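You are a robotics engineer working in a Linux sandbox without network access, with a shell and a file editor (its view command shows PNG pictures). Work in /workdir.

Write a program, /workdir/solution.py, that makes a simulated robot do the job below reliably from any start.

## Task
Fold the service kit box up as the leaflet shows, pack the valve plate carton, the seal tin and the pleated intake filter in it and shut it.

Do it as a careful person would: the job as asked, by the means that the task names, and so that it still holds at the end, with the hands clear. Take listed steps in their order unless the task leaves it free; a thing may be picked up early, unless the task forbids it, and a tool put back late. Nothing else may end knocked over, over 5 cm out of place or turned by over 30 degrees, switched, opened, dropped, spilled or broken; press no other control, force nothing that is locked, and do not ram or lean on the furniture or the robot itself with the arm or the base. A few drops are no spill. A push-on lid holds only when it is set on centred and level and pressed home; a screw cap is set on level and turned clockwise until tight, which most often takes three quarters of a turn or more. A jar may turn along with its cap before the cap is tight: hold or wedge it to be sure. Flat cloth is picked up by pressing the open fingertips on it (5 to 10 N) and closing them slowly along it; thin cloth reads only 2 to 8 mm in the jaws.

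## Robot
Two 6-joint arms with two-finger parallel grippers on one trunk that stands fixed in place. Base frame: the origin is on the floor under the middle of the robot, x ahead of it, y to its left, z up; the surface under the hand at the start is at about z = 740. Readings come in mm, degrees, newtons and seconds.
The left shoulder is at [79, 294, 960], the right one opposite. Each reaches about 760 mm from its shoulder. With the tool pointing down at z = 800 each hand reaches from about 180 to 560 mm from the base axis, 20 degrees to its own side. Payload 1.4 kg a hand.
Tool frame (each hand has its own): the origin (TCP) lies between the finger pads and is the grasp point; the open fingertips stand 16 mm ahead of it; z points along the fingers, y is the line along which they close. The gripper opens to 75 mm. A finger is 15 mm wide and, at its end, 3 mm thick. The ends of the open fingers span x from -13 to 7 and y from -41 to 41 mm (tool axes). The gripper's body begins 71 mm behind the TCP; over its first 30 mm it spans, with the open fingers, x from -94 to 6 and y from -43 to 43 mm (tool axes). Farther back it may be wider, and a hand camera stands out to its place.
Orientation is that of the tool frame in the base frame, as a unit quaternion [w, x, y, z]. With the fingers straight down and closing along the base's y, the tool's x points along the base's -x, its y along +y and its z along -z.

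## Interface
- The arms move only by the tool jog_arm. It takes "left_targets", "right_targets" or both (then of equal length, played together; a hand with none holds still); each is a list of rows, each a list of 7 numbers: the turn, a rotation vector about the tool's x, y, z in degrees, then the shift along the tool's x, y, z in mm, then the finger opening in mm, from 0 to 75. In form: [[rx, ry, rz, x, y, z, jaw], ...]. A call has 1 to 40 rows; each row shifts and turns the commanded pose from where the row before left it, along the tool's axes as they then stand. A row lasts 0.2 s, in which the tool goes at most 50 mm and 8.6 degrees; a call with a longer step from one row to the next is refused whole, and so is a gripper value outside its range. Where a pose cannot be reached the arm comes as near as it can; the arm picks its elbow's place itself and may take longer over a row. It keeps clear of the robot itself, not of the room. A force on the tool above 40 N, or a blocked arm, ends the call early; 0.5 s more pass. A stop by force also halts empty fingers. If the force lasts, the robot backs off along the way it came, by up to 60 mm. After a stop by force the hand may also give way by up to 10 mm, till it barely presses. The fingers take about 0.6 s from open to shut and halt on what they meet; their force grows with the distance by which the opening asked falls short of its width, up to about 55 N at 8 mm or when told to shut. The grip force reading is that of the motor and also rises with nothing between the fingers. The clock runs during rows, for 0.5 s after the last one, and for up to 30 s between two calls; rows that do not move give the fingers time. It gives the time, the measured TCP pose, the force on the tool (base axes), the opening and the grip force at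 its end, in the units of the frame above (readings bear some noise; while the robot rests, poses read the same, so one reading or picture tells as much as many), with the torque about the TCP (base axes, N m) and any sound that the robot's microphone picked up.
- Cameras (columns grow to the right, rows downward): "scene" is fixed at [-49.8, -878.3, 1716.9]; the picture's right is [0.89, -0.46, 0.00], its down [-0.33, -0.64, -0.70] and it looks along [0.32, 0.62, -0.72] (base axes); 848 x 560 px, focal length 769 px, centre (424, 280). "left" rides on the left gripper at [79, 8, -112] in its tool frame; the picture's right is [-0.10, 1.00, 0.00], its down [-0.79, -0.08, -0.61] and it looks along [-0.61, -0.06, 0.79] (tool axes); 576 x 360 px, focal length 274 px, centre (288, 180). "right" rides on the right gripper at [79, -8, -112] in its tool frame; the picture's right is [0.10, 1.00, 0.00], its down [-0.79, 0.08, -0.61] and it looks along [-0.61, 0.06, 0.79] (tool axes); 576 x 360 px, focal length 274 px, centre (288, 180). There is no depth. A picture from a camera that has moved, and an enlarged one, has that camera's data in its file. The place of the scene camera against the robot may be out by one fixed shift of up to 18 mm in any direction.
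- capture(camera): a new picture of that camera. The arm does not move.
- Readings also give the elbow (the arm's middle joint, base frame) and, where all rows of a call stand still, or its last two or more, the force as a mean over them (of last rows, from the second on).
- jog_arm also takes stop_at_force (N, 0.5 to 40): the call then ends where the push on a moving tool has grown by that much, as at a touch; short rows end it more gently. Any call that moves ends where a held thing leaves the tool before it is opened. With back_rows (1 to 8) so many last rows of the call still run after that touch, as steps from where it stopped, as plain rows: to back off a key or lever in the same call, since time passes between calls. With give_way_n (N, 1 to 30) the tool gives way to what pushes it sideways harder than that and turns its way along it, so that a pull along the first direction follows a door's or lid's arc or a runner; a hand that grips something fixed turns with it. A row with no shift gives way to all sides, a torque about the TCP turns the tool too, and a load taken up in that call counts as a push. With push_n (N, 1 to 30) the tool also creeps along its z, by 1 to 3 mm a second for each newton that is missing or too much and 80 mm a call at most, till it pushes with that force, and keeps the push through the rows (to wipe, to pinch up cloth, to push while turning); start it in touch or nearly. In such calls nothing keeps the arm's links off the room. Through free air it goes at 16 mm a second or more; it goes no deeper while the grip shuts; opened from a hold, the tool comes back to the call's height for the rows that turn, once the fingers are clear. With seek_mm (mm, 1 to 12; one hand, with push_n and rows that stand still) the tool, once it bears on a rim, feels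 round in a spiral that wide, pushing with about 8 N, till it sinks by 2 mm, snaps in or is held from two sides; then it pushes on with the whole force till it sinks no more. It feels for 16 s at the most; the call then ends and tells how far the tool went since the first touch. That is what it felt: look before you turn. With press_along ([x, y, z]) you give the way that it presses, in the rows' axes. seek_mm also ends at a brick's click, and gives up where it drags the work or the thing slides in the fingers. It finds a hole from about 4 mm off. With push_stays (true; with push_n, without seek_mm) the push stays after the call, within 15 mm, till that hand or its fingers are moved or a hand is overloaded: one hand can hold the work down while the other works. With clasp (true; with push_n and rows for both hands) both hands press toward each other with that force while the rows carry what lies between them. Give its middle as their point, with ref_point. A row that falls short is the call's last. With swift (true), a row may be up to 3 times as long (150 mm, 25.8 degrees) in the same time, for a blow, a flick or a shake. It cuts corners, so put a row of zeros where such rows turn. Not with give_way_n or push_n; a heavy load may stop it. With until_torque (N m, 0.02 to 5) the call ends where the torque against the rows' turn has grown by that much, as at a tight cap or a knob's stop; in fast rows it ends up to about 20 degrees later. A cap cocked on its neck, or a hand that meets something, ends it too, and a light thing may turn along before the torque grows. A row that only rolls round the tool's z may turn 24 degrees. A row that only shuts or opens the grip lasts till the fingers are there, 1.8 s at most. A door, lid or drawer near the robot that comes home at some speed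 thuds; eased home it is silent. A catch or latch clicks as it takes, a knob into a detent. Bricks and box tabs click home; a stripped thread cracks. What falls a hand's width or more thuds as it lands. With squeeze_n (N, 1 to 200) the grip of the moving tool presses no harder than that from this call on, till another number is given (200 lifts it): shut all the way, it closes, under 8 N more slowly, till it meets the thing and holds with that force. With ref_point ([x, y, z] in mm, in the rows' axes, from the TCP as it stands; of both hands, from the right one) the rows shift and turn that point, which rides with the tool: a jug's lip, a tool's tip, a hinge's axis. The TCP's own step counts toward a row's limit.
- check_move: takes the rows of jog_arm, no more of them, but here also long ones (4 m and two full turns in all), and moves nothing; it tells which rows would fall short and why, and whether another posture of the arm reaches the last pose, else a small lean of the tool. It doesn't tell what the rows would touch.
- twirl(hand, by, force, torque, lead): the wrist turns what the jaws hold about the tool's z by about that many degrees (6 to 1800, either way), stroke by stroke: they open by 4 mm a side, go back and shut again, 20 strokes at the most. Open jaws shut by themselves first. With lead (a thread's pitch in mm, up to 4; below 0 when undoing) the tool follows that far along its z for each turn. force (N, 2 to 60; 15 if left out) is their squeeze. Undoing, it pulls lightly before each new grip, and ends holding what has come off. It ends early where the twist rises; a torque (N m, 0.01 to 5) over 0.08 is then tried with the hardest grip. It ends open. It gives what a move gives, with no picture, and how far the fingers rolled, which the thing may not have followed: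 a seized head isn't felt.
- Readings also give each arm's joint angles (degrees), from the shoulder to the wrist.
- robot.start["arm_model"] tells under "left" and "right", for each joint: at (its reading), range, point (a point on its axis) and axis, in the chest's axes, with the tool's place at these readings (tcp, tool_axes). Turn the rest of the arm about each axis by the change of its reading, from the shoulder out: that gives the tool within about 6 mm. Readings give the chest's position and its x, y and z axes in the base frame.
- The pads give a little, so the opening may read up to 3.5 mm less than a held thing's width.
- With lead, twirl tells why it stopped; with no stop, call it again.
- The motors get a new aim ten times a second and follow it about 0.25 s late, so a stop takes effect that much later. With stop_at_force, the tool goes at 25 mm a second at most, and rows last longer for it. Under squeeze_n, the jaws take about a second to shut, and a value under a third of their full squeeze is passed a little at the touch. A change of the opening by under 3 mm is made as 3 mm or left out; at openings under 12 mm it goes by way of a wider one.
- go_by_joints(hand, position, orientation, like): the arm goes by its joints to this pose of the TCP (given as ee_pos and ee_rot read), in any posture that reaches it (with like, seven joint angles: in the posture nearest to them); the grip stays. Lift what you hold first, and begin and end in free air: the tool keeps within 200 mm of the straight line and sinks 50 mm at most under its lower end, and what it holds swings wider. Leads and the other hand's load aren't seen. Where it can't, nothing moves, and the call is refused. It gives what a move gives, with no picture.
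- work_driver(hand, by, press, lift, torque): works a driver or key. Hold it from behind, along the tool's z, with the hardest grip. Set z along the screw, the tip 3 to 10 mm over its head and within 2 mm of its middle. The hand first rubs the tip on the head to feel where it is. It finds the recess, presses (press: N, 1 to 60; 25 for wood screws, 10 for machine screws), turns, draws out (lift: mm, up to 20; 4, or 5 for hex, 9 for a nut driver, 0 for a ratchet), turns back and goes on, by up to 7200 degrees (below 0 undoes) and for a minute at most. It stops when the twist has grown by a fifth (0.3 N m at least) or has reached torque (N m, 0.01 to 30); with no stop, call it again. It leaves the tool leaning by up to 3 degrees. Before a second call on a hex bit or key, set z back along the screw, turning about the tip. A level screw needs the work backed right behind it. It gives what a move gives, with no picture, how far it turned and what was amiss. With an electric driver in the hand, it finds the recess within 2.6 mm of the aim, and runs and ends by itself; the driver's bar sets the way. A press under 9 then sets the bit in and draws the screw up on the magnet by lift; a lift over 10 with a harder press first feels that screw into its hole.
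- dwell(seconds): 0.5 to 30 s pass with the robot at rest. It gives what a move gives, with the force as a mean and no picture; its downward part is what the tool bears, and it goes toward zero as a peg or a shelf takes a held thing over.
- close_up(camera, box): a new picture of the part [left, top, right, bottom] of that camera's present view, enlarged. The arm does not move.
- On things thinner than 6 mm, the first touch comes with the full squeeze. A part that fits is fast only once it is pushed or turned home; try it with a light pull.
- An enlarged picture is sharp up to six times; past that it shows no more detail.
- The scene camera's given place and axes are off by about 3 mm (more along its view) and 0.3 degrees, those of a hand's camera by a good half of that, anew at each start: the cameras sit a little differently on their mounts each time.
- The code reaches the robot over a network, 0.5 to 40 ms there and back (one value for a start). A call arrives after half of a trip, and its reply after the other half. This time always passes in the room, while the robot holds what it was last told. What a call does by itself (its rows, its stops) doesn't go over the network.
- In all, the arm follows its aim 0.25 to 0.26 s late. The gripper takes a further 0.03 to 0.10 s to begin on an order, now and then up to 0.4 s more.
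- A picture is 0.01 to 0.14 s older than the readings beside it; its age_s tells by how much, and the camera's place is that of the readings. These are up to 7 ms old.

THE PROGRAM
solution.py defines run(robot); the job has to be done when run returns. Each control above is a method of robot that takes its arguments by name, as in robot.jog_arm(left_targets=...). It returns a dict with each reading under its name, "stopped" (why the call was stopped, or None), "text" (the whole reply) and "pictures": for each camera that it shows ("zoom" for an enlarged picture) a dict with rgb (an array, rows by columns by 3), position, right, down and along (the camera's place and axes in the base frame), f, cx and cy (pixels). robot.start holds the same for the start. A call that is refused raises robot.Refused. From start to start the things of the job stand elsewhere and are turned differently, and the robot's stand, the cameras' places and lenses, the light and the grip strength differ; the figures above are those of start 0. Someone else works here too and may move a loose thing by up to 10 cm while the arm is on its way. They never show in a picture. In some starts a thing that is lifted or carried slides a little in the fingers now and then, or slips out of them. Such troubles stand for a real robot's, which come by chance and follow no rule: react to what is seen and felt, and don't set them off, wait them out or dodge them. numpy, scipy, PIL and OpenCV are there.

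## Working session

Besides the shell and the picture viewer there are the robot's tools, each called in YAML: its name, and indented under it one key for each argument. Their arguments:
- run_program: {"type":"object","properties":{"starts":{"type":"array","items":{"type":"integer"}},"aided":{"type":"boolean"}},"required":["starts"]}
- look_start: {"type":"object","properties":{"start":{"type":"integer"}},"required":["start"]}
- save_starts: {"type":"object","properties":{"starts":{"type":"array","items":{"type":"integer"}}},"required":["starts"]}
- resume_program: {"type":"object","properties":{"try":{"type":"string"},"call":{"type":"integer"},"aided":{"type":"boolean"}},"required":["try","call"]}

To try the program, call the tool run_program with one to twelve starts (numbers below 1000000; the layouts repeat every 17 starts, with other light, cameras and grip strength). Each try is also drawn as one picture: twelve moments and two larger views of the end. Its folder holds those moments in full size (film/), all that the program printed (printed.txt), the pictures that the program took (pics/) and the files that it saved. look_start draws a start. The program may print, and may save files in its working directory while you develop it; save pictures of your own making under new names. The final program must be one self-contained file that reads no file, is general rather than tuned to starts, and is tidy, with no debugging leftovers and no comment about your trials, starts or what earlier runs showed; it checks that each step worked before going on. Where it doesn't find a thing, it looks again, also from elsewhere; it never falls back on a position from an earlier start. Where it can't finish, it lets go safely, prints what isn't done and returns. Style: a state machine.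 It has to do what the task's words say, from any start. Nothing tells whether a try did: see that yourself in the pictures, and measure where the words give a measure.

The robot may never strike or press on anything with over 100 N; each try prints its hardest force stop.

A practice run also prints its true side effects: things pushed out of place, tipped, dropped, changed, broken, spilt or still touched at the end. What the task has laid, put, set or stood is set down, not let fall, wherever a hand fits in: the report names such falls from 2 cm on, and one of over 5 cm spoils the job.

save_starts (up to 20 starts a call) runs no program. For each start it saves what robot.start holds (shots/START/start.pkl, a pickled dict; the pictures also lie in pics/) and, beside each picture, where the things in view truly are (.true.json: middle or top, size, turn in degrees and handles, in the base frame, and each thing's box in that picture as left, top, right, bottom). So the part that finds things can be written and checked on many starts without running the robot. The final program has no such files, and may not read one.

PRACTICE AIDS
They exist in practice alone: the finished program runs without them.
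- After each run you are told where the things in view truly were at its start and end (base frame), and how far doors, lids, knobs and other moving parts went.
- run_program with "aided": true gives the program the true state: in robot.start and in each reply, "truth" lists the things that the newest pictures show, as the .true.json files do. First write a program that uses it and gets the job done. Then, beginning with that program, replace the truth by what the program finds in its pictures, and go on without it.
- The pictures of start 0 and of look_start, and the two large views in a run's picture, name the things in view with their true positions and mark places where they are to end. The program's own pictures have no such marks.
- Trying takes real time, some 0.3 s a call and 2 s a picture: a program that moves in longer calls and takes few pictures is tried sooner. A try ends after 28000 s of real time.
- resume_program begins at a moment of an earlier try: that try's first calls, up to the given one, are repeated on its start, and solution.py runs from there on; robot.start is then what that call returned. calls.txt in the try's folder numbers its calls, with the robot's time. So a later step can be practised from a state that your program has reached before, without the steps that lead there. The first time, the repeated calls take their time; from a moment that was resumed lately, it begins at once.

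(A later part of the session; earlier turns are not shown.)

View /workdir/v/leaf.png

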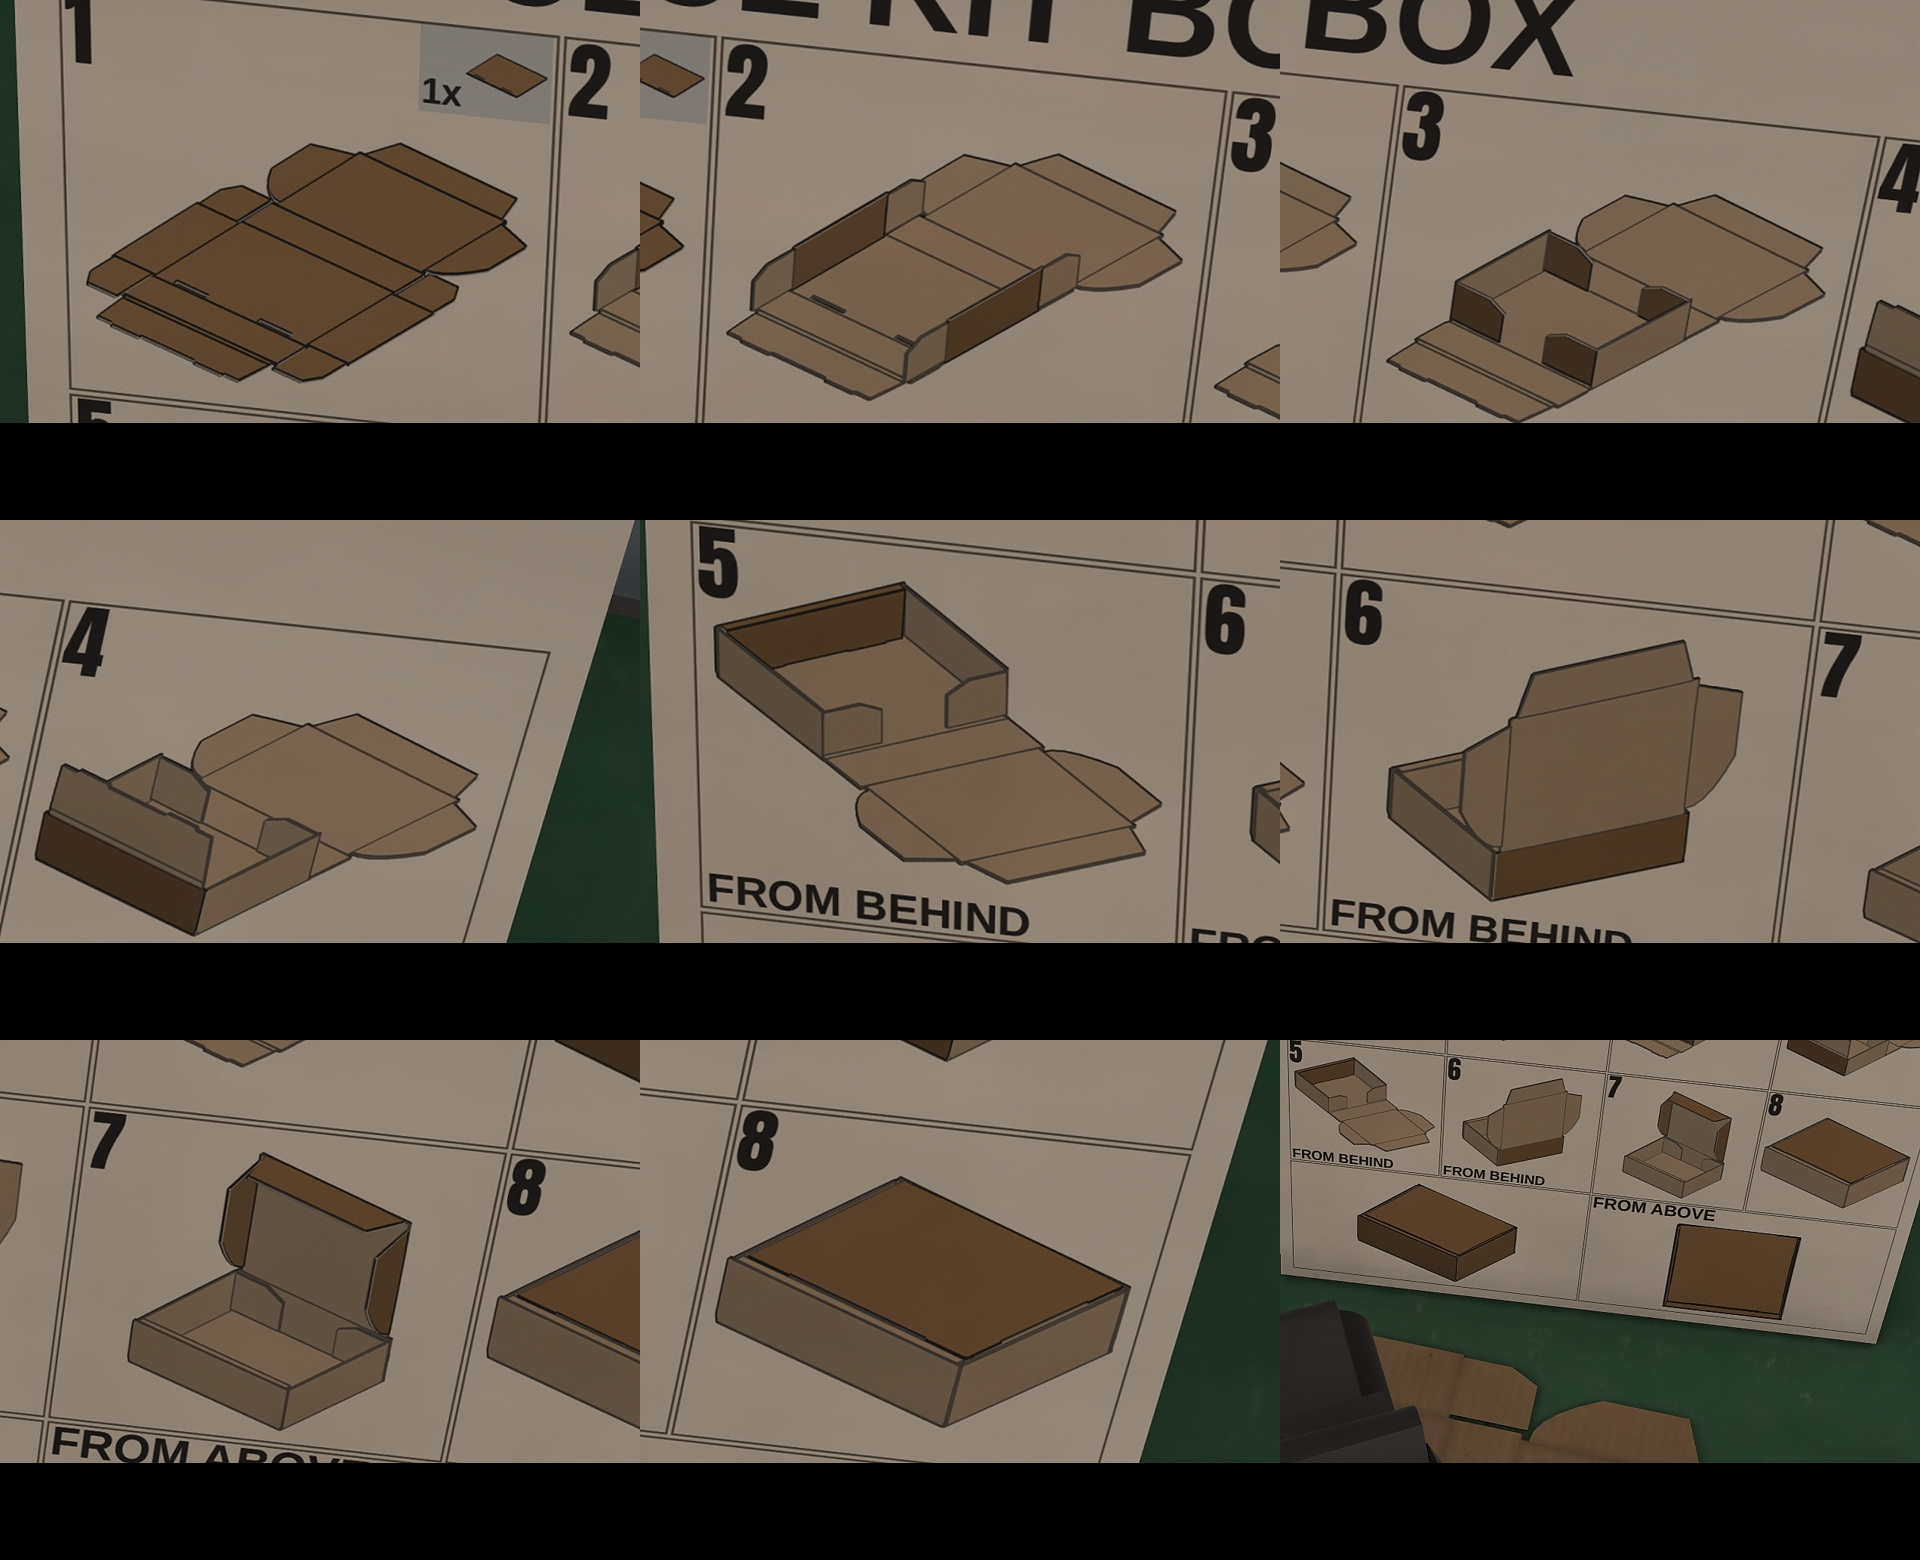

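```bash
cd /workdir; cat > solution.py <<'EOF'
import numpy as np, time, os
def run(robot):
    print(os.getcwd(), os.listdir('.'))
    for box in ([150,180,350,330],[330,230,530,380],[150,190,530,390],[190,70,360,220]):
        t=time.time(); r=robot.close_up(camera='scene',box=box); print('zoom',time.time()-t)
    def show(r,t): print(round(time.time()-t,2), {k:v for k,v in r.items() if k.startswith('right') or k in('clock','stopped')}, list(r.get('pictures',{}).keys()))
    t=time.time(); r=robot.jog_arm(right_targets=[[0,0,0,0,0,0,75]]*2); show(r,t); print(r['text'])
    t=time.time(); r=robot.jog_arm(right_targets=[[0,0,0,0,0,0,75]]*2); show(r,t)
    t=time.time(); r=robot.jog_arm(right_targets=[[0,0,0,0,0,10,75]]*5); show(r,t)
    t=time.time(); r=robot.jog_arm(right_targets=[[0,0,0,0,0,0,75]]*2); show(r,t)
    t=time.time(); r=robot.jog_arm(right_targets=[[0,0,0,0,0,-10,75]]*5); show(r,t)
    t=time.time(); r=robot.jog_arm(right_targets=[[0,0,0,0,0,0,0]]*2); show(r,t)
    r=robot.close_up(camera='scene',box=[190,70,360,220])
    for i in range(6):
        t=time.time(); r=robot.jog_arm(right_targets=[[0,0,0,0,0,2,0]]*1); show(r,t)
    t=time.time(); r=robot.jog_arm(right_targets=[[0,0,7.5,0,0,0,0]]*12); show(r,t)
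    r=robot.close_up(camera='scene',box=[190,70,360,240])
    t=time.time(); r=robot.dwell(seconds=1); show(r,t); print(r.keys())
    t=time.time(); r=robot.check_move(right_targets=[[0,0,0,-400,0,0,0]]); print(time.time()-t, r)
    t=time.time(); r=robot.capture(camera='right'); print(time.time()-t, r.keys(), r['text'])
EOF
```

```text
(no output)
```

run_program:
  starts: [14]

```text
start 14: the program ran to its end; ended at 16 s after 22 calls; force stops 0; side effects: none; picture: runs/003_start14/film.png
truly, at the start (base frame, mm): service kit box middle [420.0, -27.0, 741.0], turned -153.0 degrees; valve plate carton middle [523.0, -523.0, 749.0], turned -40.0 degrees; service kit box inside top [421.0, -28.0, 743.0], turned -153.0 degrees; seal tin middle [357.0, 250.0, 750.0], turned -17.0 degrees; pleated intake filter middle [434.0, 339.0, 751.0], turned 108.0 degrees; service kit box right side middle [321.0, -76.0, 741.0], turned to 0.0 degrees (shut 90.0, open 0.0); service kit box right back ear middle [364.0, -161.0, 741.0], turned to 0.0 degrees (shut 90.0, open 0.0); service kit box right front ear middle [278.0, 11.0, 741.0], turned to -0.0 degrees (shut 90.0, open 0.0); service kit box inner wall middle [353.0, 108.0, 741.0], turned to 0.0 degrees (shut 90.0, open 0.0); service kit box right lid wing middle [415.0, -241.0, 741.0], turned to 0.0 degrees (shut 90.0, open 0.0); service kit box wall top middle [365.0, 84.0, 741.0], turned to -0.0 degrees (shut 90.0, open 0.0); service kit box back wall middle [463.0, -112.0, 741.0], turned to -0.0 degrees (shut 90.0, open 0.0); service kit box front wall middle [377.0, 59.0, 741.0], turned to -0.0 degrees (shut 90.0, open 0.0); service kit box lid middle [503.0, -193.0, 741.0], turned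 to -0.0 degrees (shut 90.0, open 0.0); service kit box left front ear middle [475.0, 110.0, 741.0], turned to -0.0 degrees (shut 90.0, open 0.0); service kit box left side middle [519.0, 23.0, 741.0], turned to 0.0 degrees (shut 90.0, open 0.0)
truly, at the end (base frame, mm): service kit box middle [420.0, -27.0, 741.0], turned -153.0 degrees; valve plate carton middle [523.0, -523.0, 749.0], turned -40.0 degrees; service kit box inside top [421.0, -28.0, 743.0], turned -153.0 degrees; seal tin middle [357.0, 250.0, 750.0], turned -17.0 degrees; pleated intake filter middle [434.0, 339.0, 751.0], turned 108.0 degrees; service kit box right side middle [321.0, -76.0, 741.0], turned to 0.0 degrees (shut 90.0, open 0.0); service kit box right back ear middle [364.0, -161.0, 741.0], turned to 0.0 degrees (shut 90.0, open 0.0); service kit box right front ear middle [278.0, 11.0, 741.0], turned to -0.0 degrees (shut 90.0, open 0.0); service kit box right lid wing middle [415.0, -241.0, 741.0], turned to 0.0 degrees (shut 90.0, open 0.0); service kit box back wall middle [463.0, -112.0, 741.0], turned to -0.0 degrees (shut 90.0, open 0.0); service kit box inner wall middle [353.0, 108.0, 741.0], turned to 0.0 degrees (shut 90.0, open 0.0); service kit box wall top middle [365.0, 84.0, 741.0], turned to -0.0 degrees (shut 90.0, open 0.0); service kit box front wall middle [377.0, 59.0, 741.0], turned to -0.0 degrees (shut 90.0, open 0.0); service kit box lid middle [503.0, -193.0, 741.0], turned to -0.0 degrees (shut 90.0, open 0.0); service kit box left side middle [519.0, 23.0, 741.0], turned to 0.0 degrees (shut 90.0, open 0.0); service kit box left back ear middle [561.0, -62.0, 741.0], turned to 0.0 degrees (shut 90.0, open 0.0)
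truly, parts that move: service kit box right side turns from 90 (shut) to 0 (open) degrees: 0 at the start, 0 to 0 on the way, 0 at the end; service kit box right back ear turns from 90 (shut) to 0 (open) degrees: 0 at the start, 0 to 0 on the way, 0 at the end; service kit box right front ear turns from 90 (shut) to 0 (open) degrees: -0 at the start, -0 to -0 on the way, -0 at the end; service kit box inner wall turns from 90 (shut) to 0 (open) degrees: 0 at the start, 0 to 0 on the way, 0 at the end; service kit box right lid wing turns from 90 (shut) to 0 (open) degrees: 0 at the start, 0 to 0 on the way, 0 at the end; service kit box wall top turns from 90 (shut) to 0 (open) degrees: -0 at the start, -0 to -0 on the way, -0 at the end; service kit box back wall turns from 90 (shut) to 0 (open) degrees: -0 at the start, -0 to -0 on the way, -0 at the end; service kit box front wall turns from 90 (shut) to 0 (open) degrees: -0 at the start, -0 to -0 on the way, -0 at the end
': [-0.05, 0.02, 0.02], 'right_finger_gap': 0.0, 'right_finger_force': 39.9, 'right_joint angles': [31.0, 15.2, 0.0, 89.8, 74.9, 90.2, 30.3], 'right_elbow': [136.0, -254.1, 1215.0], "right joints allow a turn about the tool's z of": [90.0, -160.0]} []
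0.9 {'stopped': None, 'clock': 11.1, 'right_ee_pos': [309.9, -124.2, 967.9], 'right_ee_rot': [0.002, -0.007, 1.0, 0.0], 'right_force': [2.3, 1.6, 2.6], 'right_torque': [-0.04, 0.05, -0.01], 'right_finger_gap': 0.0, 'right_finger_force': 39.6, 'right_joint angles': [31.0, 15.2, 0.0, 90.0, 74.5, 90.2, 30.3], 'right_elbow': [136.0, -254.1, 1215.0], "right joints allow a turn about the tool's z of": [90.0, -160.0]} []
1.56 {'stopped': None, 'clock': 11.8, 'right_ee_pos': [309.0, -124.6, 965.6], 'right_ee_rot': [0.002, -0.007, 1.0, -0.001], 'right_force': [2.7, 1.4, 3.0], 'right_torque': [-0.03, 0.03, -0.01], 'right_finger_gap': 0.0, 'right_finger_force': 39.8, 'right_joint angles': [31.1, 15.2, 0.0, 90.6, 74.1, 90.2, 30.3], 'right_elbow': [136.0, -254.1, 1215.0], "right joints allow a turn about the tool's z of": [90.0, -160.0]} []
3.75 {'stopped': None, 'clock': 14.8, 'right_ee_pos': [308.0, -126.4, 960.3], 'right_ee_rot': [-0.001, 0.69, 0.723, -0.009], 'right_force': [6.0, 1.3, 2.1], 'right_torque': [-0.04, 0.04, 0.05], 'right_finger_gap': 0.0, 'right_finger_force': 40.0, 'right_joint angles': [27.5, 3.2, 0.0, 105.7, 72.1, 90.2, 114.8], 'right_elbow': [91.2, -283.9, 1224.0], "right joints allow a turn about the tool's z of": [0.0, -250.0]} []
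1.42 {'stopped': None, 'clock': 16.3, 'right_ee_pos': [309.7, -126.4, 960.3], 'right_ee_rot': [-0.001, 0.701, 0.713, -0.008], 'right_force': [4.7, 2.5, 2.5], 'right_mean force': [5.76, 2.06, 2.04], 'right_torque': [-0.02, 0.04, 0.08], 'right_finger_gap': 0.0, 'right_finger_force': 39.6, 'right_joint angles': [27.5, 3.1, 0.0, 105.8, 72.0, 90.2, 116.5], 'right_elbow': [91.2, -283.9, 1224.0]} []
dict_keys(['stopped', 'text', 'clock', 'left_ee_pos', 'left_ee_rot', 'left_force', 'left_mean force', 'left_torque', 'left_finger_gap', 'left_finger_force', 'left_joint angles', 'left_elbow', 'right_ee_pos', 'right_ee_rot', 'right_force', 'right_mean force', 'right_torque', 'right_finger_gap', 'right_finger_force', 'right_joint angles', 'right_elbow', 'chest position', 'chest axes', 'pictures'])
0.8208029270172119 {'stopped': None, 'text': 'every row is in reach', 'every row is in reach': '', 'pictures': {}}
0.8537302017211914 dict_keys(['stopped', 'text', 'taken', 'pictures']) taken
```

```bash
cd /workdir; cut -c1-420 runs/003_start14/printed.txt | sed "s/'right_//g"; ls runs/003_start14/pics
```

```text
/workdir/runs/003_start14 ['.link', 'solution.py', 'printed.txt', 'pics']
zoom 1.7058377265930176
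zoom 1.1388614177703857
zoom 1.5455453395843506
zoom 1.561830759048462
1.03 {'stopped': None, 'clock': 1.1, ee_pos': [308.6, -124.8, 974.6], ee_rot': [0.002, -0.007, 1.0, -0.001], force': [-0.4, 0.5, -0.2], mean force': [0.03, 0.29, 0.08], torque': [-0.01, -0.01, 0.0], finger_gap': 75.0, finger_force': 0.1, joint angles': [31.1, 15.1, 0.0, 88.7, 76.1, 90.2, 30.3], elbow': [136.0, -254.0, 1215.0], "right joints allow a turn a
clock: 1.1
left_ee_pos: [254.1, 93.4, 999.2]
left_ee_rot: [-0.001, 0.006, 1.0, -0.006]
left_force: [-0.2, -0.4, -0.4]
left_mean force: [-0.23, 0.07, 0.17]
left_torque: [0.02, 0.01, 0.0]
left_finger_gap: 75.0
left_finger_force: 0.1
left_joint angles: [40.7, 9.3, 0.0, 90.2, 80.2, 89.4, 40.0]
left_elbow: [107.9, 259.0, 1221.1]
right_ee_pos: [308.6, -124.8, 974.6]
right_ee_rot: [0.002, -0.007, 1.0, -0.001]
right_force: [-0.4, 0.5, -0.2]
right_mean force: [0.03, 0.29, 0.08]
right_torque: [-0.01, -0.01, 0.0]
right_finger_gap: 75.0
right_finger_force: 0.1
right_joint angles: [31.1, 15.1, 0.0, 88.7, 76.1, 90.2, 30.3]
right_elbow: [136.0, -254.0, 1215.0]
right joints allow a turn about the tool's z of: [90.0, -160.0]
chest position: [0.2, 0.2, 960.0]
chest axes: [[1.0, 0.0, 0.0], [0.0, 1.0, 0.0], [0.0, 0.0, 1.0]]
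1.05 {'stopped': None, 'clock': 2.0, ee_pos': [308.6, -124.8, 974.6], ee_rot': [0.002, -0.007, 1.0, -0.001], force': [0.3, 0.0, 0.2], mean force': [0.09, 0.02, -0.17], torque': [-0.01, -0.02, 0.0], finger_gap': 75.0, finger_force': 0.0, joint angles': [31.1, 15.1, 0.0, 88.7, 76.1, 90.2, 30.3], elbow': [136.0, -254.0, 1215.0], "right joints allow a turn ab
1.54 {'stopped': None, 'clock': 3.6, ee_pos': [308.1, -124.7, 932.0], ee_rot': [0.006, -0.007, 1.0, 0.001], force': [-0.6, 0.0, 3.1], torque': [0.0, 0.05, 0.0], finger_gap': 75.0, finger_force': 0.1, joint angles': [31.2, 15.3, 0.0, 98.1, 66.0, 90.2, 30.4], elbow': [137.1, -254.0, 1215.0], "right joints allow a turn about the tool's z of": [90.0, -160.0]} []
0.89 {'stopped': None, 'clock': 4.5, ee_pos': [309.7, -123.8, 931.4], ee_rot': [0.009, -0.007, 1.0, 0.004], force': [0.2, -0.6, 3.1], mean force': [0.32, 0.27, 2.86], torque': [-0.02, 0.06, 0.01], finger_gap': 75.0, finger_force': 0.2, joint angles': [31.1, 15.3, 0.0, 98.2, 65.5, 90.2, 30.3], elbow': [137.1, -254.0, 1215.0], "right joints allow a turn abo
1.26 {'stopped': None, 'clock': 6.0, ee_pos': [309.4, -124.1, 969.8], ee_rot': [0.003, -0.008, 1.0, -0.001], force': [-1.7, -2.7, -2.8], torque': [0.01, -0.06, 0.01], finger_gap': 75.0, finger_force': 0.0, joint angles': [31.2, 15.2, 0.0, 89.6, 75.0, 90.2, 30.3], elbow': [136.0, -254.1, 1215.0], "right joints allow a turn about the tool's z of": [90.0, -160.0]} 
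1.83 {'stopped': None, 'clock': 7.4, ee_pos': [307.5, -125.2, 970.5], ee_rot': [-0.002, -0.007, 1.0, -0.003], force': [-0.7, 0.1, -1.8], mean force': [-2.24, -1.08, -2.71], torque': [0.01, -0.04, -0.02], finger_gap': 0.0, finger_force': 39.7, joint angles': [31.1, 15.2, 0.0, 89.5, 75.6, 90.2, 30.3], elbow': [136.0, -254.1, 1215.0], "right joints allow a t
0.81 {'stopped': None, 'clock': 8.1, ee_pos': [308.0, -125.4, 970.4], ee_rot': [-0.001, -0.007, 1.0, -0.003], force': [0.4, 0.6, -1.6], torque': [0.01, -0.04, -0.02], finger_gap': 0.0, finger_force': 39.7, joint angles': [31.0, 15.2, 0.0, 89.5, 75.6, 90.2, 30.3], elbow': [136.0, -254.1, 1215.0], "right joints allow a turn about the tool's z of": [90.0, -160.0]} 
0.81 {'stopped': None, 'clock': 8.9, ee_pos': [308.4, -125.4, 970.5], ee_rot': [0.0, -0.007, 1.0, -0.002], force': [0.0, 0.6, 0.3], torque': [0.0, 0.02, -0.03], finger_gap': 0.0, finger_force': 39.8, joint angles': [31.0, 15.2, 0.0, 89.5, 75.5, 90.2, 30.2], elbow': [136.0, -254.1, 1215.0], "right joints allow a turn about the tool's z of": [90.0, -160.0]} []
0.79 {'stopped': None, 'clock': 9.6, ee_pos': [308.7, -124.9, 970.4], ee_rot': [0.001, -0.007, 1.0, -0.002], force': [2.6, 1.6, 1.3], torque': [-0.07, 0.03, -0.02], finger_gap': 0.0, finger_force': 39.8, joint angles': [31.1, 15.2, 0.0, 89.5, 75.3, 90.2, 30.3], elbow': [136.0, -254.1, 1215.0], "right joints allow a turn about the tool's z of": [90.0, -160.0]} []
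0.79 {'stopped': None, 'clock': 10.3, ee_pos': [309.2, -124.8, 968.7], ee_rot': [0.002, -0.007, 1.0, -0.001], force': [2.7, 3.0, 3.3], torque': [-0.05, 0.02, 0.02], finger_gap': 0.0, finger_force': 39.9, joint angles': [31.0, 15.2, 0.0, 89.8, 74.9, 90.2, 30.3], elbow': [136.0, -254.1, 1215.0], "right joints allow a turn about the tool's z of": [90.0, -160.0]} []
0.9 {'stopped': None, 'clock': 11.1, ee_pos': [309.9, -124.2, 967.9], ee_rot': [0.002, -0.007, 1.0, 0.0], force': [2.3, 1.6, 2.6], torque': [-0.04, 0.05, -0.01], finger_gap': 0.0, finger_force': 39.6, joint angles': [31.0, 15.2, 0.0, 90.0, 74.5, 90.2, 30.3], elbow': [136.0, -254.1, 1215.0], "right joints allow a turn about the tool's z of": [90.0, -160.0]} []
1.56 {'stopped': None, 'clock': 11.8, ee_pos': [309.0, -124.6, 965.6], ee_rot': [0.002, -0.007, 1.0, -0.001], force': [2.7, 1.4, 3.0], torque': [-0.03, 0.03, -0.01], finger_gap': 0.0, finger_force': 39.8, joint angles': [31.1, 15.2, 0.0, 90.6, 74.1, 90.2, 30.3], elbow': [136.0, -254.1, 1215.0], "right joints allow a turn about the tool's z of": [90.0, -160.0]} [
3.75 {'stopped': None, 'clock': 14.8, ee_pos': [308.0, -126.4, 960.3], ee_rot': [-0.001, 0.69, 0.723, -0.009], force': [6.0, 1.3, 2.1], torque': [-0.04, 0.04, 0.05], finger_gap': 0.0, finger_force': 40.0, joint angles': [27.5, 3.2, 0.0, 105.7, 72.1, 90.2, 114.8], elbow': [91.2, -283.9, 1224.0], "right joints allow a turn about the tool's z of": [0.0, -250.0]} []
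1.42 {'stopped': None, 'clock': 16.3, ee_pos': [309.7, -126.4, 960.3], ee_rot': [-0.001, 0.701, 0.713, -0.008], force': [4.7, 2.5, 2.5], mean force': [5.76, 2.06, 2.04], torque': [-0.02, 0.04, 0.08], finger_gap': 0.0, finger_force': 39.6, joint angles': [27.5, 3.1, 0.0, 105.8, 72.0, 90.2, 116.5], elbow': [91.2, -283.9, 1224.0]} []
dict_keys(['stopped', 'text', 'clock', 'left_ee_pos', 'left_ee_rot', 'left_force', 'left_mean force', 'left_torque', 'left_finger_gap', 'left_finger_force', 'left_joint angles', 'left_elbow', ee_pos', ee_rot', force', mean force', torque', finger_gap', finger_force', joint angles', elbow', 'chest position', 'chest axes', 'pictures'])
0.8208029270172119 {'stopped': None, 'text': 'every row is in reach', 'every row is in reach': '', 'pictures': {}}
0.8537302017211914 dict_keys(['stopped', 'text', 'taken', 'pictures']) taken
000_left.json
000_left.png
000_right.json
000_right.png
000_scene.json
000_scene.png
001_zoom.json
001_zoom.png
002_zoom.json
002_zoom.png
003_zoom.json
003_zoom.png
004_zoom.json
004_zoom.png
012_zoom.json
012_zoom.png
021_zoom.json
021_zoom.png
025_right.json
025_right.png
```

```bash
cd /workdir; cat > mont.py <<'EOF'
#!/usr/bin/env python3
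"""mont.py out.png cols width files...  -> montage"""
import sys,os
from PIL import Image, ImageDraw
import numpy as np
out,cols,w=sys.argv[1],int(sys.argv[2]),int(sys.argv[3]); fs=sys.argv[4:]
ims=[]
for f in fs:
    im=Image.open(f).convert('RGB'); im=im.resize((w,int(im.height*w/im.width)),Image.LANCZOS)
    g=float(os.environ.get('G','1'))
    if g!=1: im=Image.fromarray((255*(np.asarray(im)/255.)**g).astype('uint8'))
    ImageDraw.Draw(im).text((3,3),os.path.basename(f),fill=(255,255,0)); ims.append(im)
h=max(i.height for i in ims); rows=(len(ims)+cols-1)//cols
M=Image.new('RGB',(w*cols,h*rows))
for i,im in enumerate(ims): M.paste(im,((i%cols)*w,(i//cols)*h))
M.save(out)
EOF
chmod +x mont.py; P=runs/003_start14/pics; G=0.6 ./mont.py v/a.png 2 800 $P/001_zoom.png $P/002_zoom.png $P/004_zoom.png $P/012_zoom.png $P/021_zoom.png $P/025_right.png
```

```text
(no output)
```

View /workdir/v/a.png

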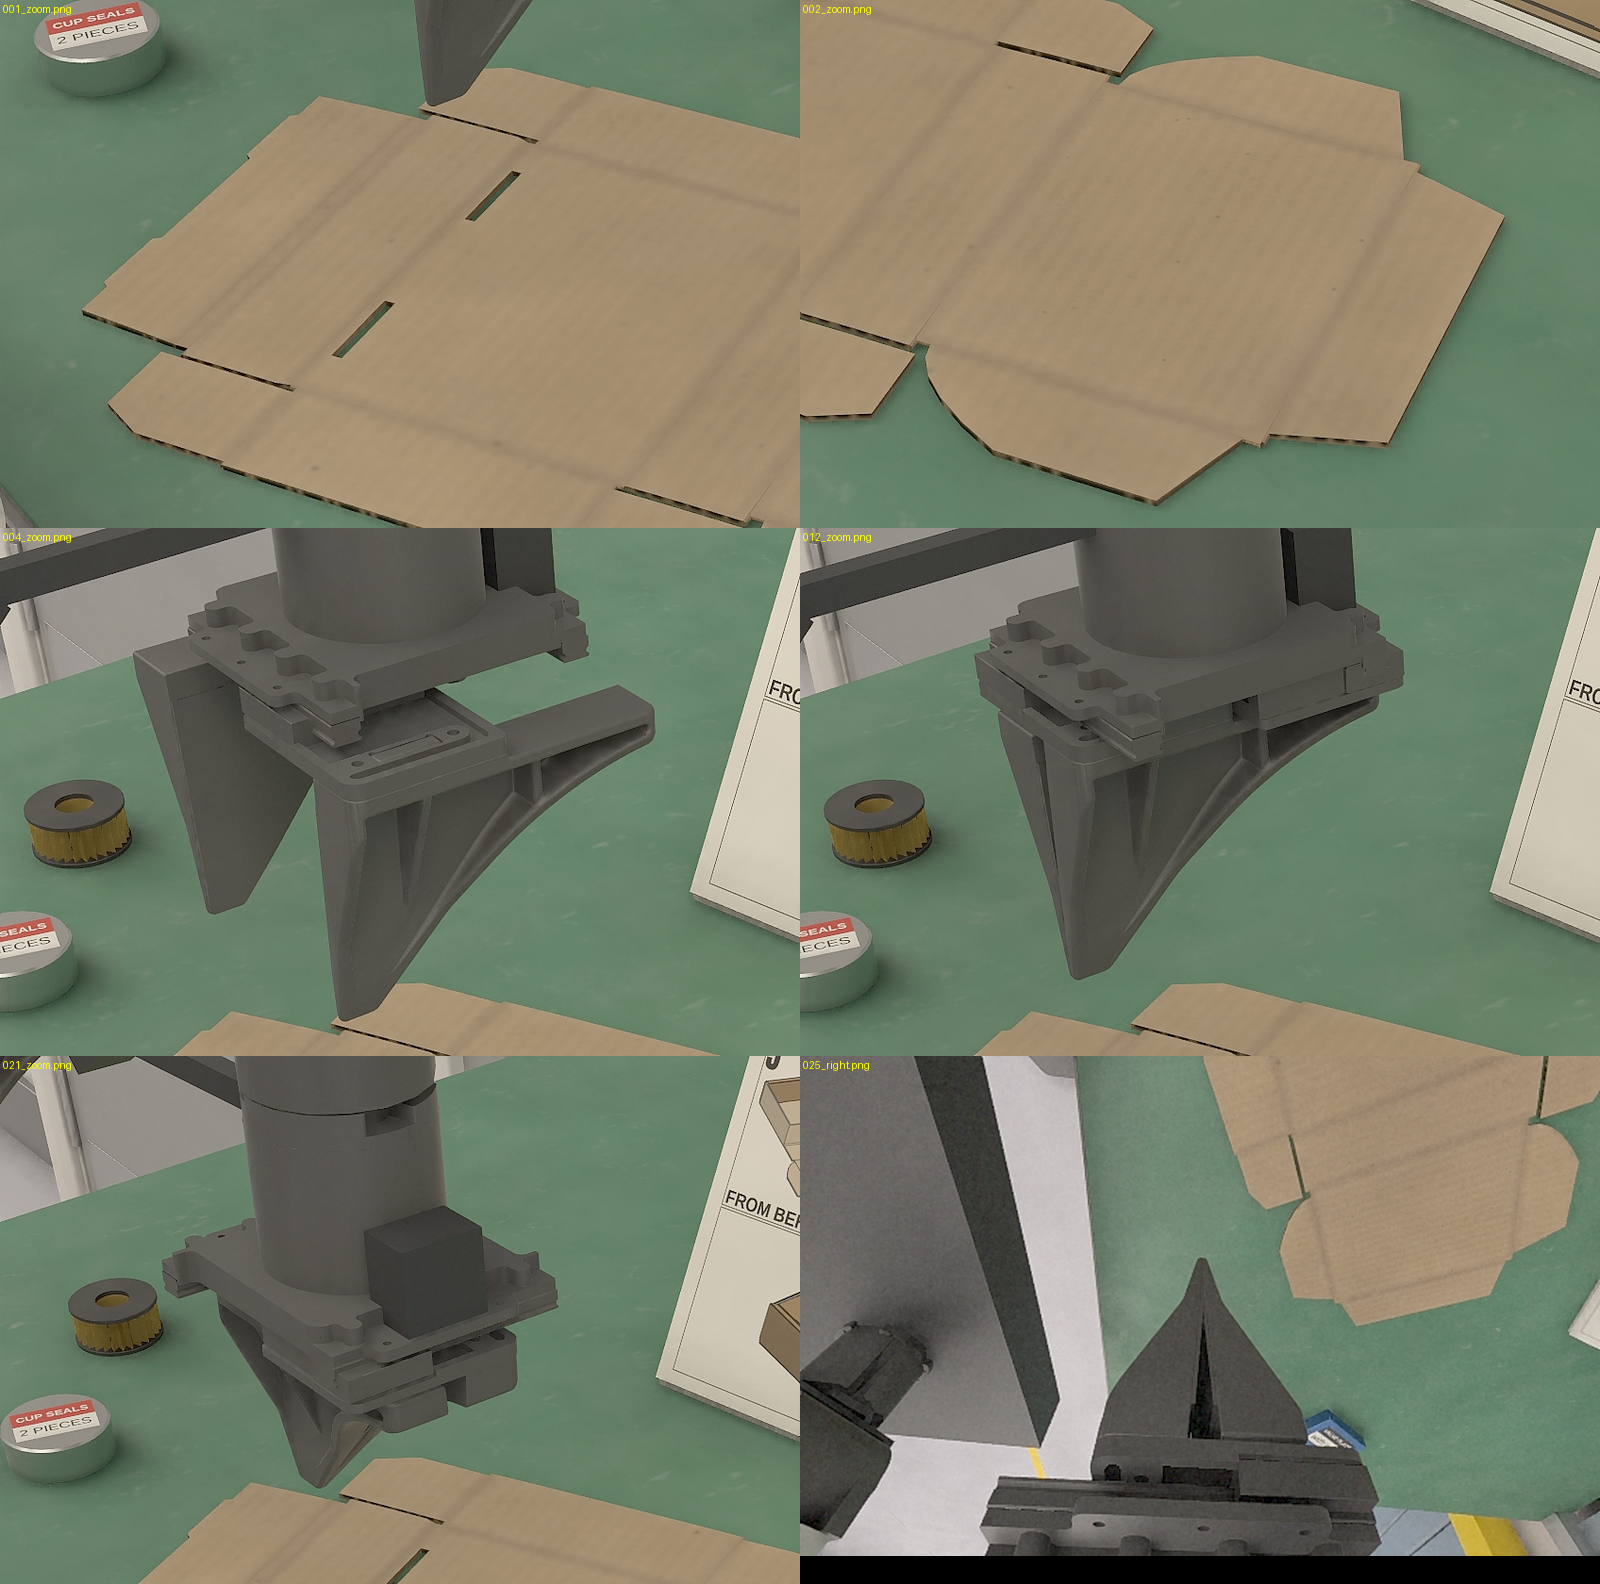

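```bash
mkdir -p /workdir/dev; cd /workdir/dev; cat > lib.py <<'EOF'
import numpy as np, pickle, math, time
from scipy.spatial.transform import Rotation as Rot
np.set_printoptions(precision=1,suppress=True,linewidth=160)
def unit(v): v=np.asarray(v,float); return v/np.linalg.norm(v)
def rv(v): return Rot.from_rotvec(np.radians(v)).as_matrix()
def tov(R): return np.degrees(Rot.from_matrix(R).as_rotvec())
def pose(R,p):
    T=np.eye(4); T[:3,:3]=R; T[:3,3]=p; return T
def inv(T): return pose(T[:3,:3].T,-T[:3,:3].T@T[:3,3])
def ap(T,p): return np.asarray(p,float)@T[:3,:3].T+T[:3,3]
def axes(z,x):
    z=unit(z); x=np.asarray(x,float); x=unit(x-z*(x@z)); return np.column_stack([x,np.cross(z,x),z])
def reading(r,h):
    w,x,y,z=r[h+'_ee_rot']; return pose(Rot.from_quat([x,y,z,w]).as_matrix(),r[h+'_ee_pos'])
def lerp(A,B,t): return pose(A[:3,:3]@rv(t*tov(A[:3,:3].T@B[:3,:3])),A[:3,3]+t*(B[:3,3]-A[:3,3]))
def at(R,tip,off=(0,0,16)): return pose(R,np.asarray(tip,float)-R@np.asarray(off,float))
def shift(T,d): return pose(T[:3,:3],T[:3,3]+d)
IDX=[0,1,3,4,5,6]
class Kin:
    def __init__(s,start,h):
        m=start['arm_model'][h]; c=np.array(start['chest position'])
        s.q0=np.array(m['at'])[IDX]; s.P=np.array(m['point'])[IDX]+c
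        s.A=np.array([unit(m['axis'][i]) for i in IDX]); s.lim=np.array(m['range'])[IDX]
        s.T0=pose(Rot.from_matrix(np.array(m['tool_axes']).T).as_matrix(),np.array(m['tcp'])+c)
    def fk(s,q,jac=False):
        M=np.eye(4); P=[];A=[]
        for i in range(6):
            P.append(ap(M,s.P[i])); A.append(M[:3,:3]@s.A[i])
            a=s.A[i]; t=math.radians(q[i]-s.q0[i]); K=np.array([[0,-a[2],a[1]],[a[2],0,-a[0]],[-a[1],a[0],0]])
            R=np.eye(3)+math.sin(t)*K+(1-math.cos(t))*K@K
            M=M@pose(R,s.P[i]-R@s.P[i])
        T=M@s.T0
        if not jac: return T
        P=np.array(P);A=np.array(A)
        return T,np.vstack([np.cross(A,T[:3,3]-P).T,A.T]),P
    def ik(s,T,q=None,n=40):
        q=np.array(s.q0 if q is None else q,float)
        for i in range(n):
            F,J,_=s.fk(q,True); e=np.r_[T[:3,3]-F[:3,3],200*np.radians(tov(T[:3,:3]@F[:3,:3].T))]
            if np.linalg.norm(e)<0.05: break
            J=J*np.array([1,1,1,200,200,200])[:,None]
            d=np.degrees(np.linalg.solve(J.T@J+100*np.eye(6),J.T@e)); d*=min(1,20/abs(d).max())
            q=np.clip(q+d,s.lim[:,0],s.lim[:,1])
        return q,np.linalg.norm(e)
H=('left','right')
class Bot:
    def __init__(s,robot,cmd=None):
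        s.r=robot; s.last=robot.start; s.log=[]
        s.cmd={h:reading(robot.start,h) for h in H} if cmd is None else cmd
        s.jaw={h:75. if robot.start[h+'_finger_gap']>70 else robot.start[h+'_finger_gap'] for h in H}
        s.truth={}; s.note(robot.start,'start',None)
    def note(s,r,what,arg):
        for t in r.get('truth',[]): s.truth[t['name'].replace('service kit box ','')]=t
        s.log.append((what,arg,{k:v for k,v in r.items() if k not in('pictures',)},{h:s.cmd[h].copy() for h in H}))
        if 'left_ee_pos' in r: s.last=r
        return r
    def save(s): pickle.dump(s.log,open('log.pkl','wb'))
    def T(s,h): return reading(s.last,h)
    def F(s,h): return np.array(s.last[h+'_force'])
    def q(s,h): return np.array(s.last[h+'_joint angles'])[IDX]
    def go(s,left=None,right=None,v=25,w=7,jaw=None,hold=0,**kw):
        W={h:([p] if isinstance(p,np.ndarray) else list(p)) for h,p in (('left',left),('right',right)) if p is not None}
        jaw=jaw or {}
        for h in jaw: W.setdefault(h,[s.cmd[h]])
        n=max(len(p) for p in W.values()); path={h:[] for h in W}; cur={h:s.cmd[h] for h in W}
        for i in range(n):
            nxt={h:W[h][min(i,len(W[h])-1)] for h in W}
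            k=max(1,*[math.ceil(max(np.linalg.norm(nxt[h][:3,3]-cur[h][:3,3])/v,np.linalg.norm(tov(cur[h][:3,:3].T@nxt[h][:3,:3]))/w)-1e-6) for h in W])
            for h in W: path[h]+=[lerp(cur[h],nxt[h],(j+1)/k) for j in range(k)]
            cur=nxt
        for h in W: path[h]+=[cur[h]]*hold
        s.jaw.update(jaw); N=len(next(iter(path.values())))
        for a in range(0,N,40):
            rows={}
            for h in W:
                rr=[]
                for T in path[h][a:a+40]:
                    D=inv(s.cmd[h])@T; rr.append([*map(float,tov(D[:3,:3])),*map(float,D[:3,3]),float(s.jaw[h])]); s.cmd[h]=T
                rows[h+'_targets']=rr
            r=s.r.jog_arm(**rows,**kw); s.note(r,'jog',(rows,kw))
            if r['stopped']:
                print('STOPPED',r['stopped'])
                for h in W: s.cmd[h]=s.T(h)
                break
        return r
    def snap(s,cam,box=None,name=None):
        r=s.r.capture(camera=cam) if box is None else s.r.close_up(camera=cam,box=[int(b) for b in box])
        s.note(r,'pic',(cam,box)); return next(iter(r['pictures'].values()))
    def zoom(s,p,half=120,cam='scene'):
        c=s.r.start['pictures'][cam] if not hasattr(s,'scene') else s.scene
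        u=proj(c,p); k=half*c['f']/np.linalg.norm(np.array(p)-c['position'])
        x=np.clip(u[0],k*1.5,848-k*1.5); y=np.clip(u[1],k,560-k)
        return s.snap(cam,[x-k*1.5,y-k,x+k*1.5,y+k])
    def box(s):
        t=s.truth['service kit box']; return pose(rv([0,0,t['yaw']]),[t['centre'][0],t['centre'][1],740.])
    def angles(s): return ' '.join(f"{''.join(w[0] for w in n.split()) if ' ' in n else n}={t['now']:.0f}" for n,t in sorted(s.truth.items()) if 'now' in t and abs(t['now'])>0.6)
    def show(s,tag,h):
        t=s.truth.get('service kit box',{}); B=s.box() if t else np.eye(4); T=s.T(h)
        print(f"{tag:8s} n={len(s.log)-1} tip",ap(inv(B),ap(T,[0,0,16])),'cmd-read',B[:3,:3].T@(ap(s.cmd[h],[0,0,16])-ap(T,[0,0,16])),'F',B[:3,:3].T@s.F(h),'gap',s.last[h+'_finger_gap'],'box',t.get('centre'),t.get('yaw'),t.get('tilt'),s.angles())
def proj(c,p):
    d=np.asarray(p,float)-c['position']; z=d@c['along']
    return np.stack([c['cx']+c['f']*(d@c['right'])/z,c['cy']+c['f']*(d@c['down'])/z],-1)
EOF
cd ..; cat > solution.py <<'EOF'
import sys; sys.path.insert(0,'/workdir/dev')
from lib import *
def run(robot):
    b=Bot(robot); B=b.box(); c=B[:3,3]
    t=time.time()
    Rl=axes([0,0,-1],[-1,0,0])
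    b.go(left=pose(Rl,[300,380,1000]),right=pose(Rl,[300,-380,1000]),v=45)
    b.snap('scene')
    for y in (-100,60,220): b.zoom(ap(B,[0,y,0]),150)
    for h,sg in (('left',1),('right',-1)):
        for k,(p,z,x) in enumerate([([c[0]-60,c[1]+sg*60,940],[0,0,-1],[-1,sg*1,0]),([c[0]-60,c[1]+sg*60,860],[0,0,-1],[-1,sg*1,0]),([c[0],c[1]+sg*80,860],[0,-sg*.5,-1],[0,-sg,0]+np.array([-1,0,0])),([c[0],c[1]+sg*80,860],[0,0,-1],[0,sg,0])]):
            b.go(**{h:pose(axes(z,x),p)},v=45,w=8.4); b.show('v',h); b.snap(h)
        b.go(**{h:pose(Rl,[300,sg*380,1000])},v=45,w=8.4)
    b.save(); print(time.time()-t)
EOF
```

```text
(no output)
```

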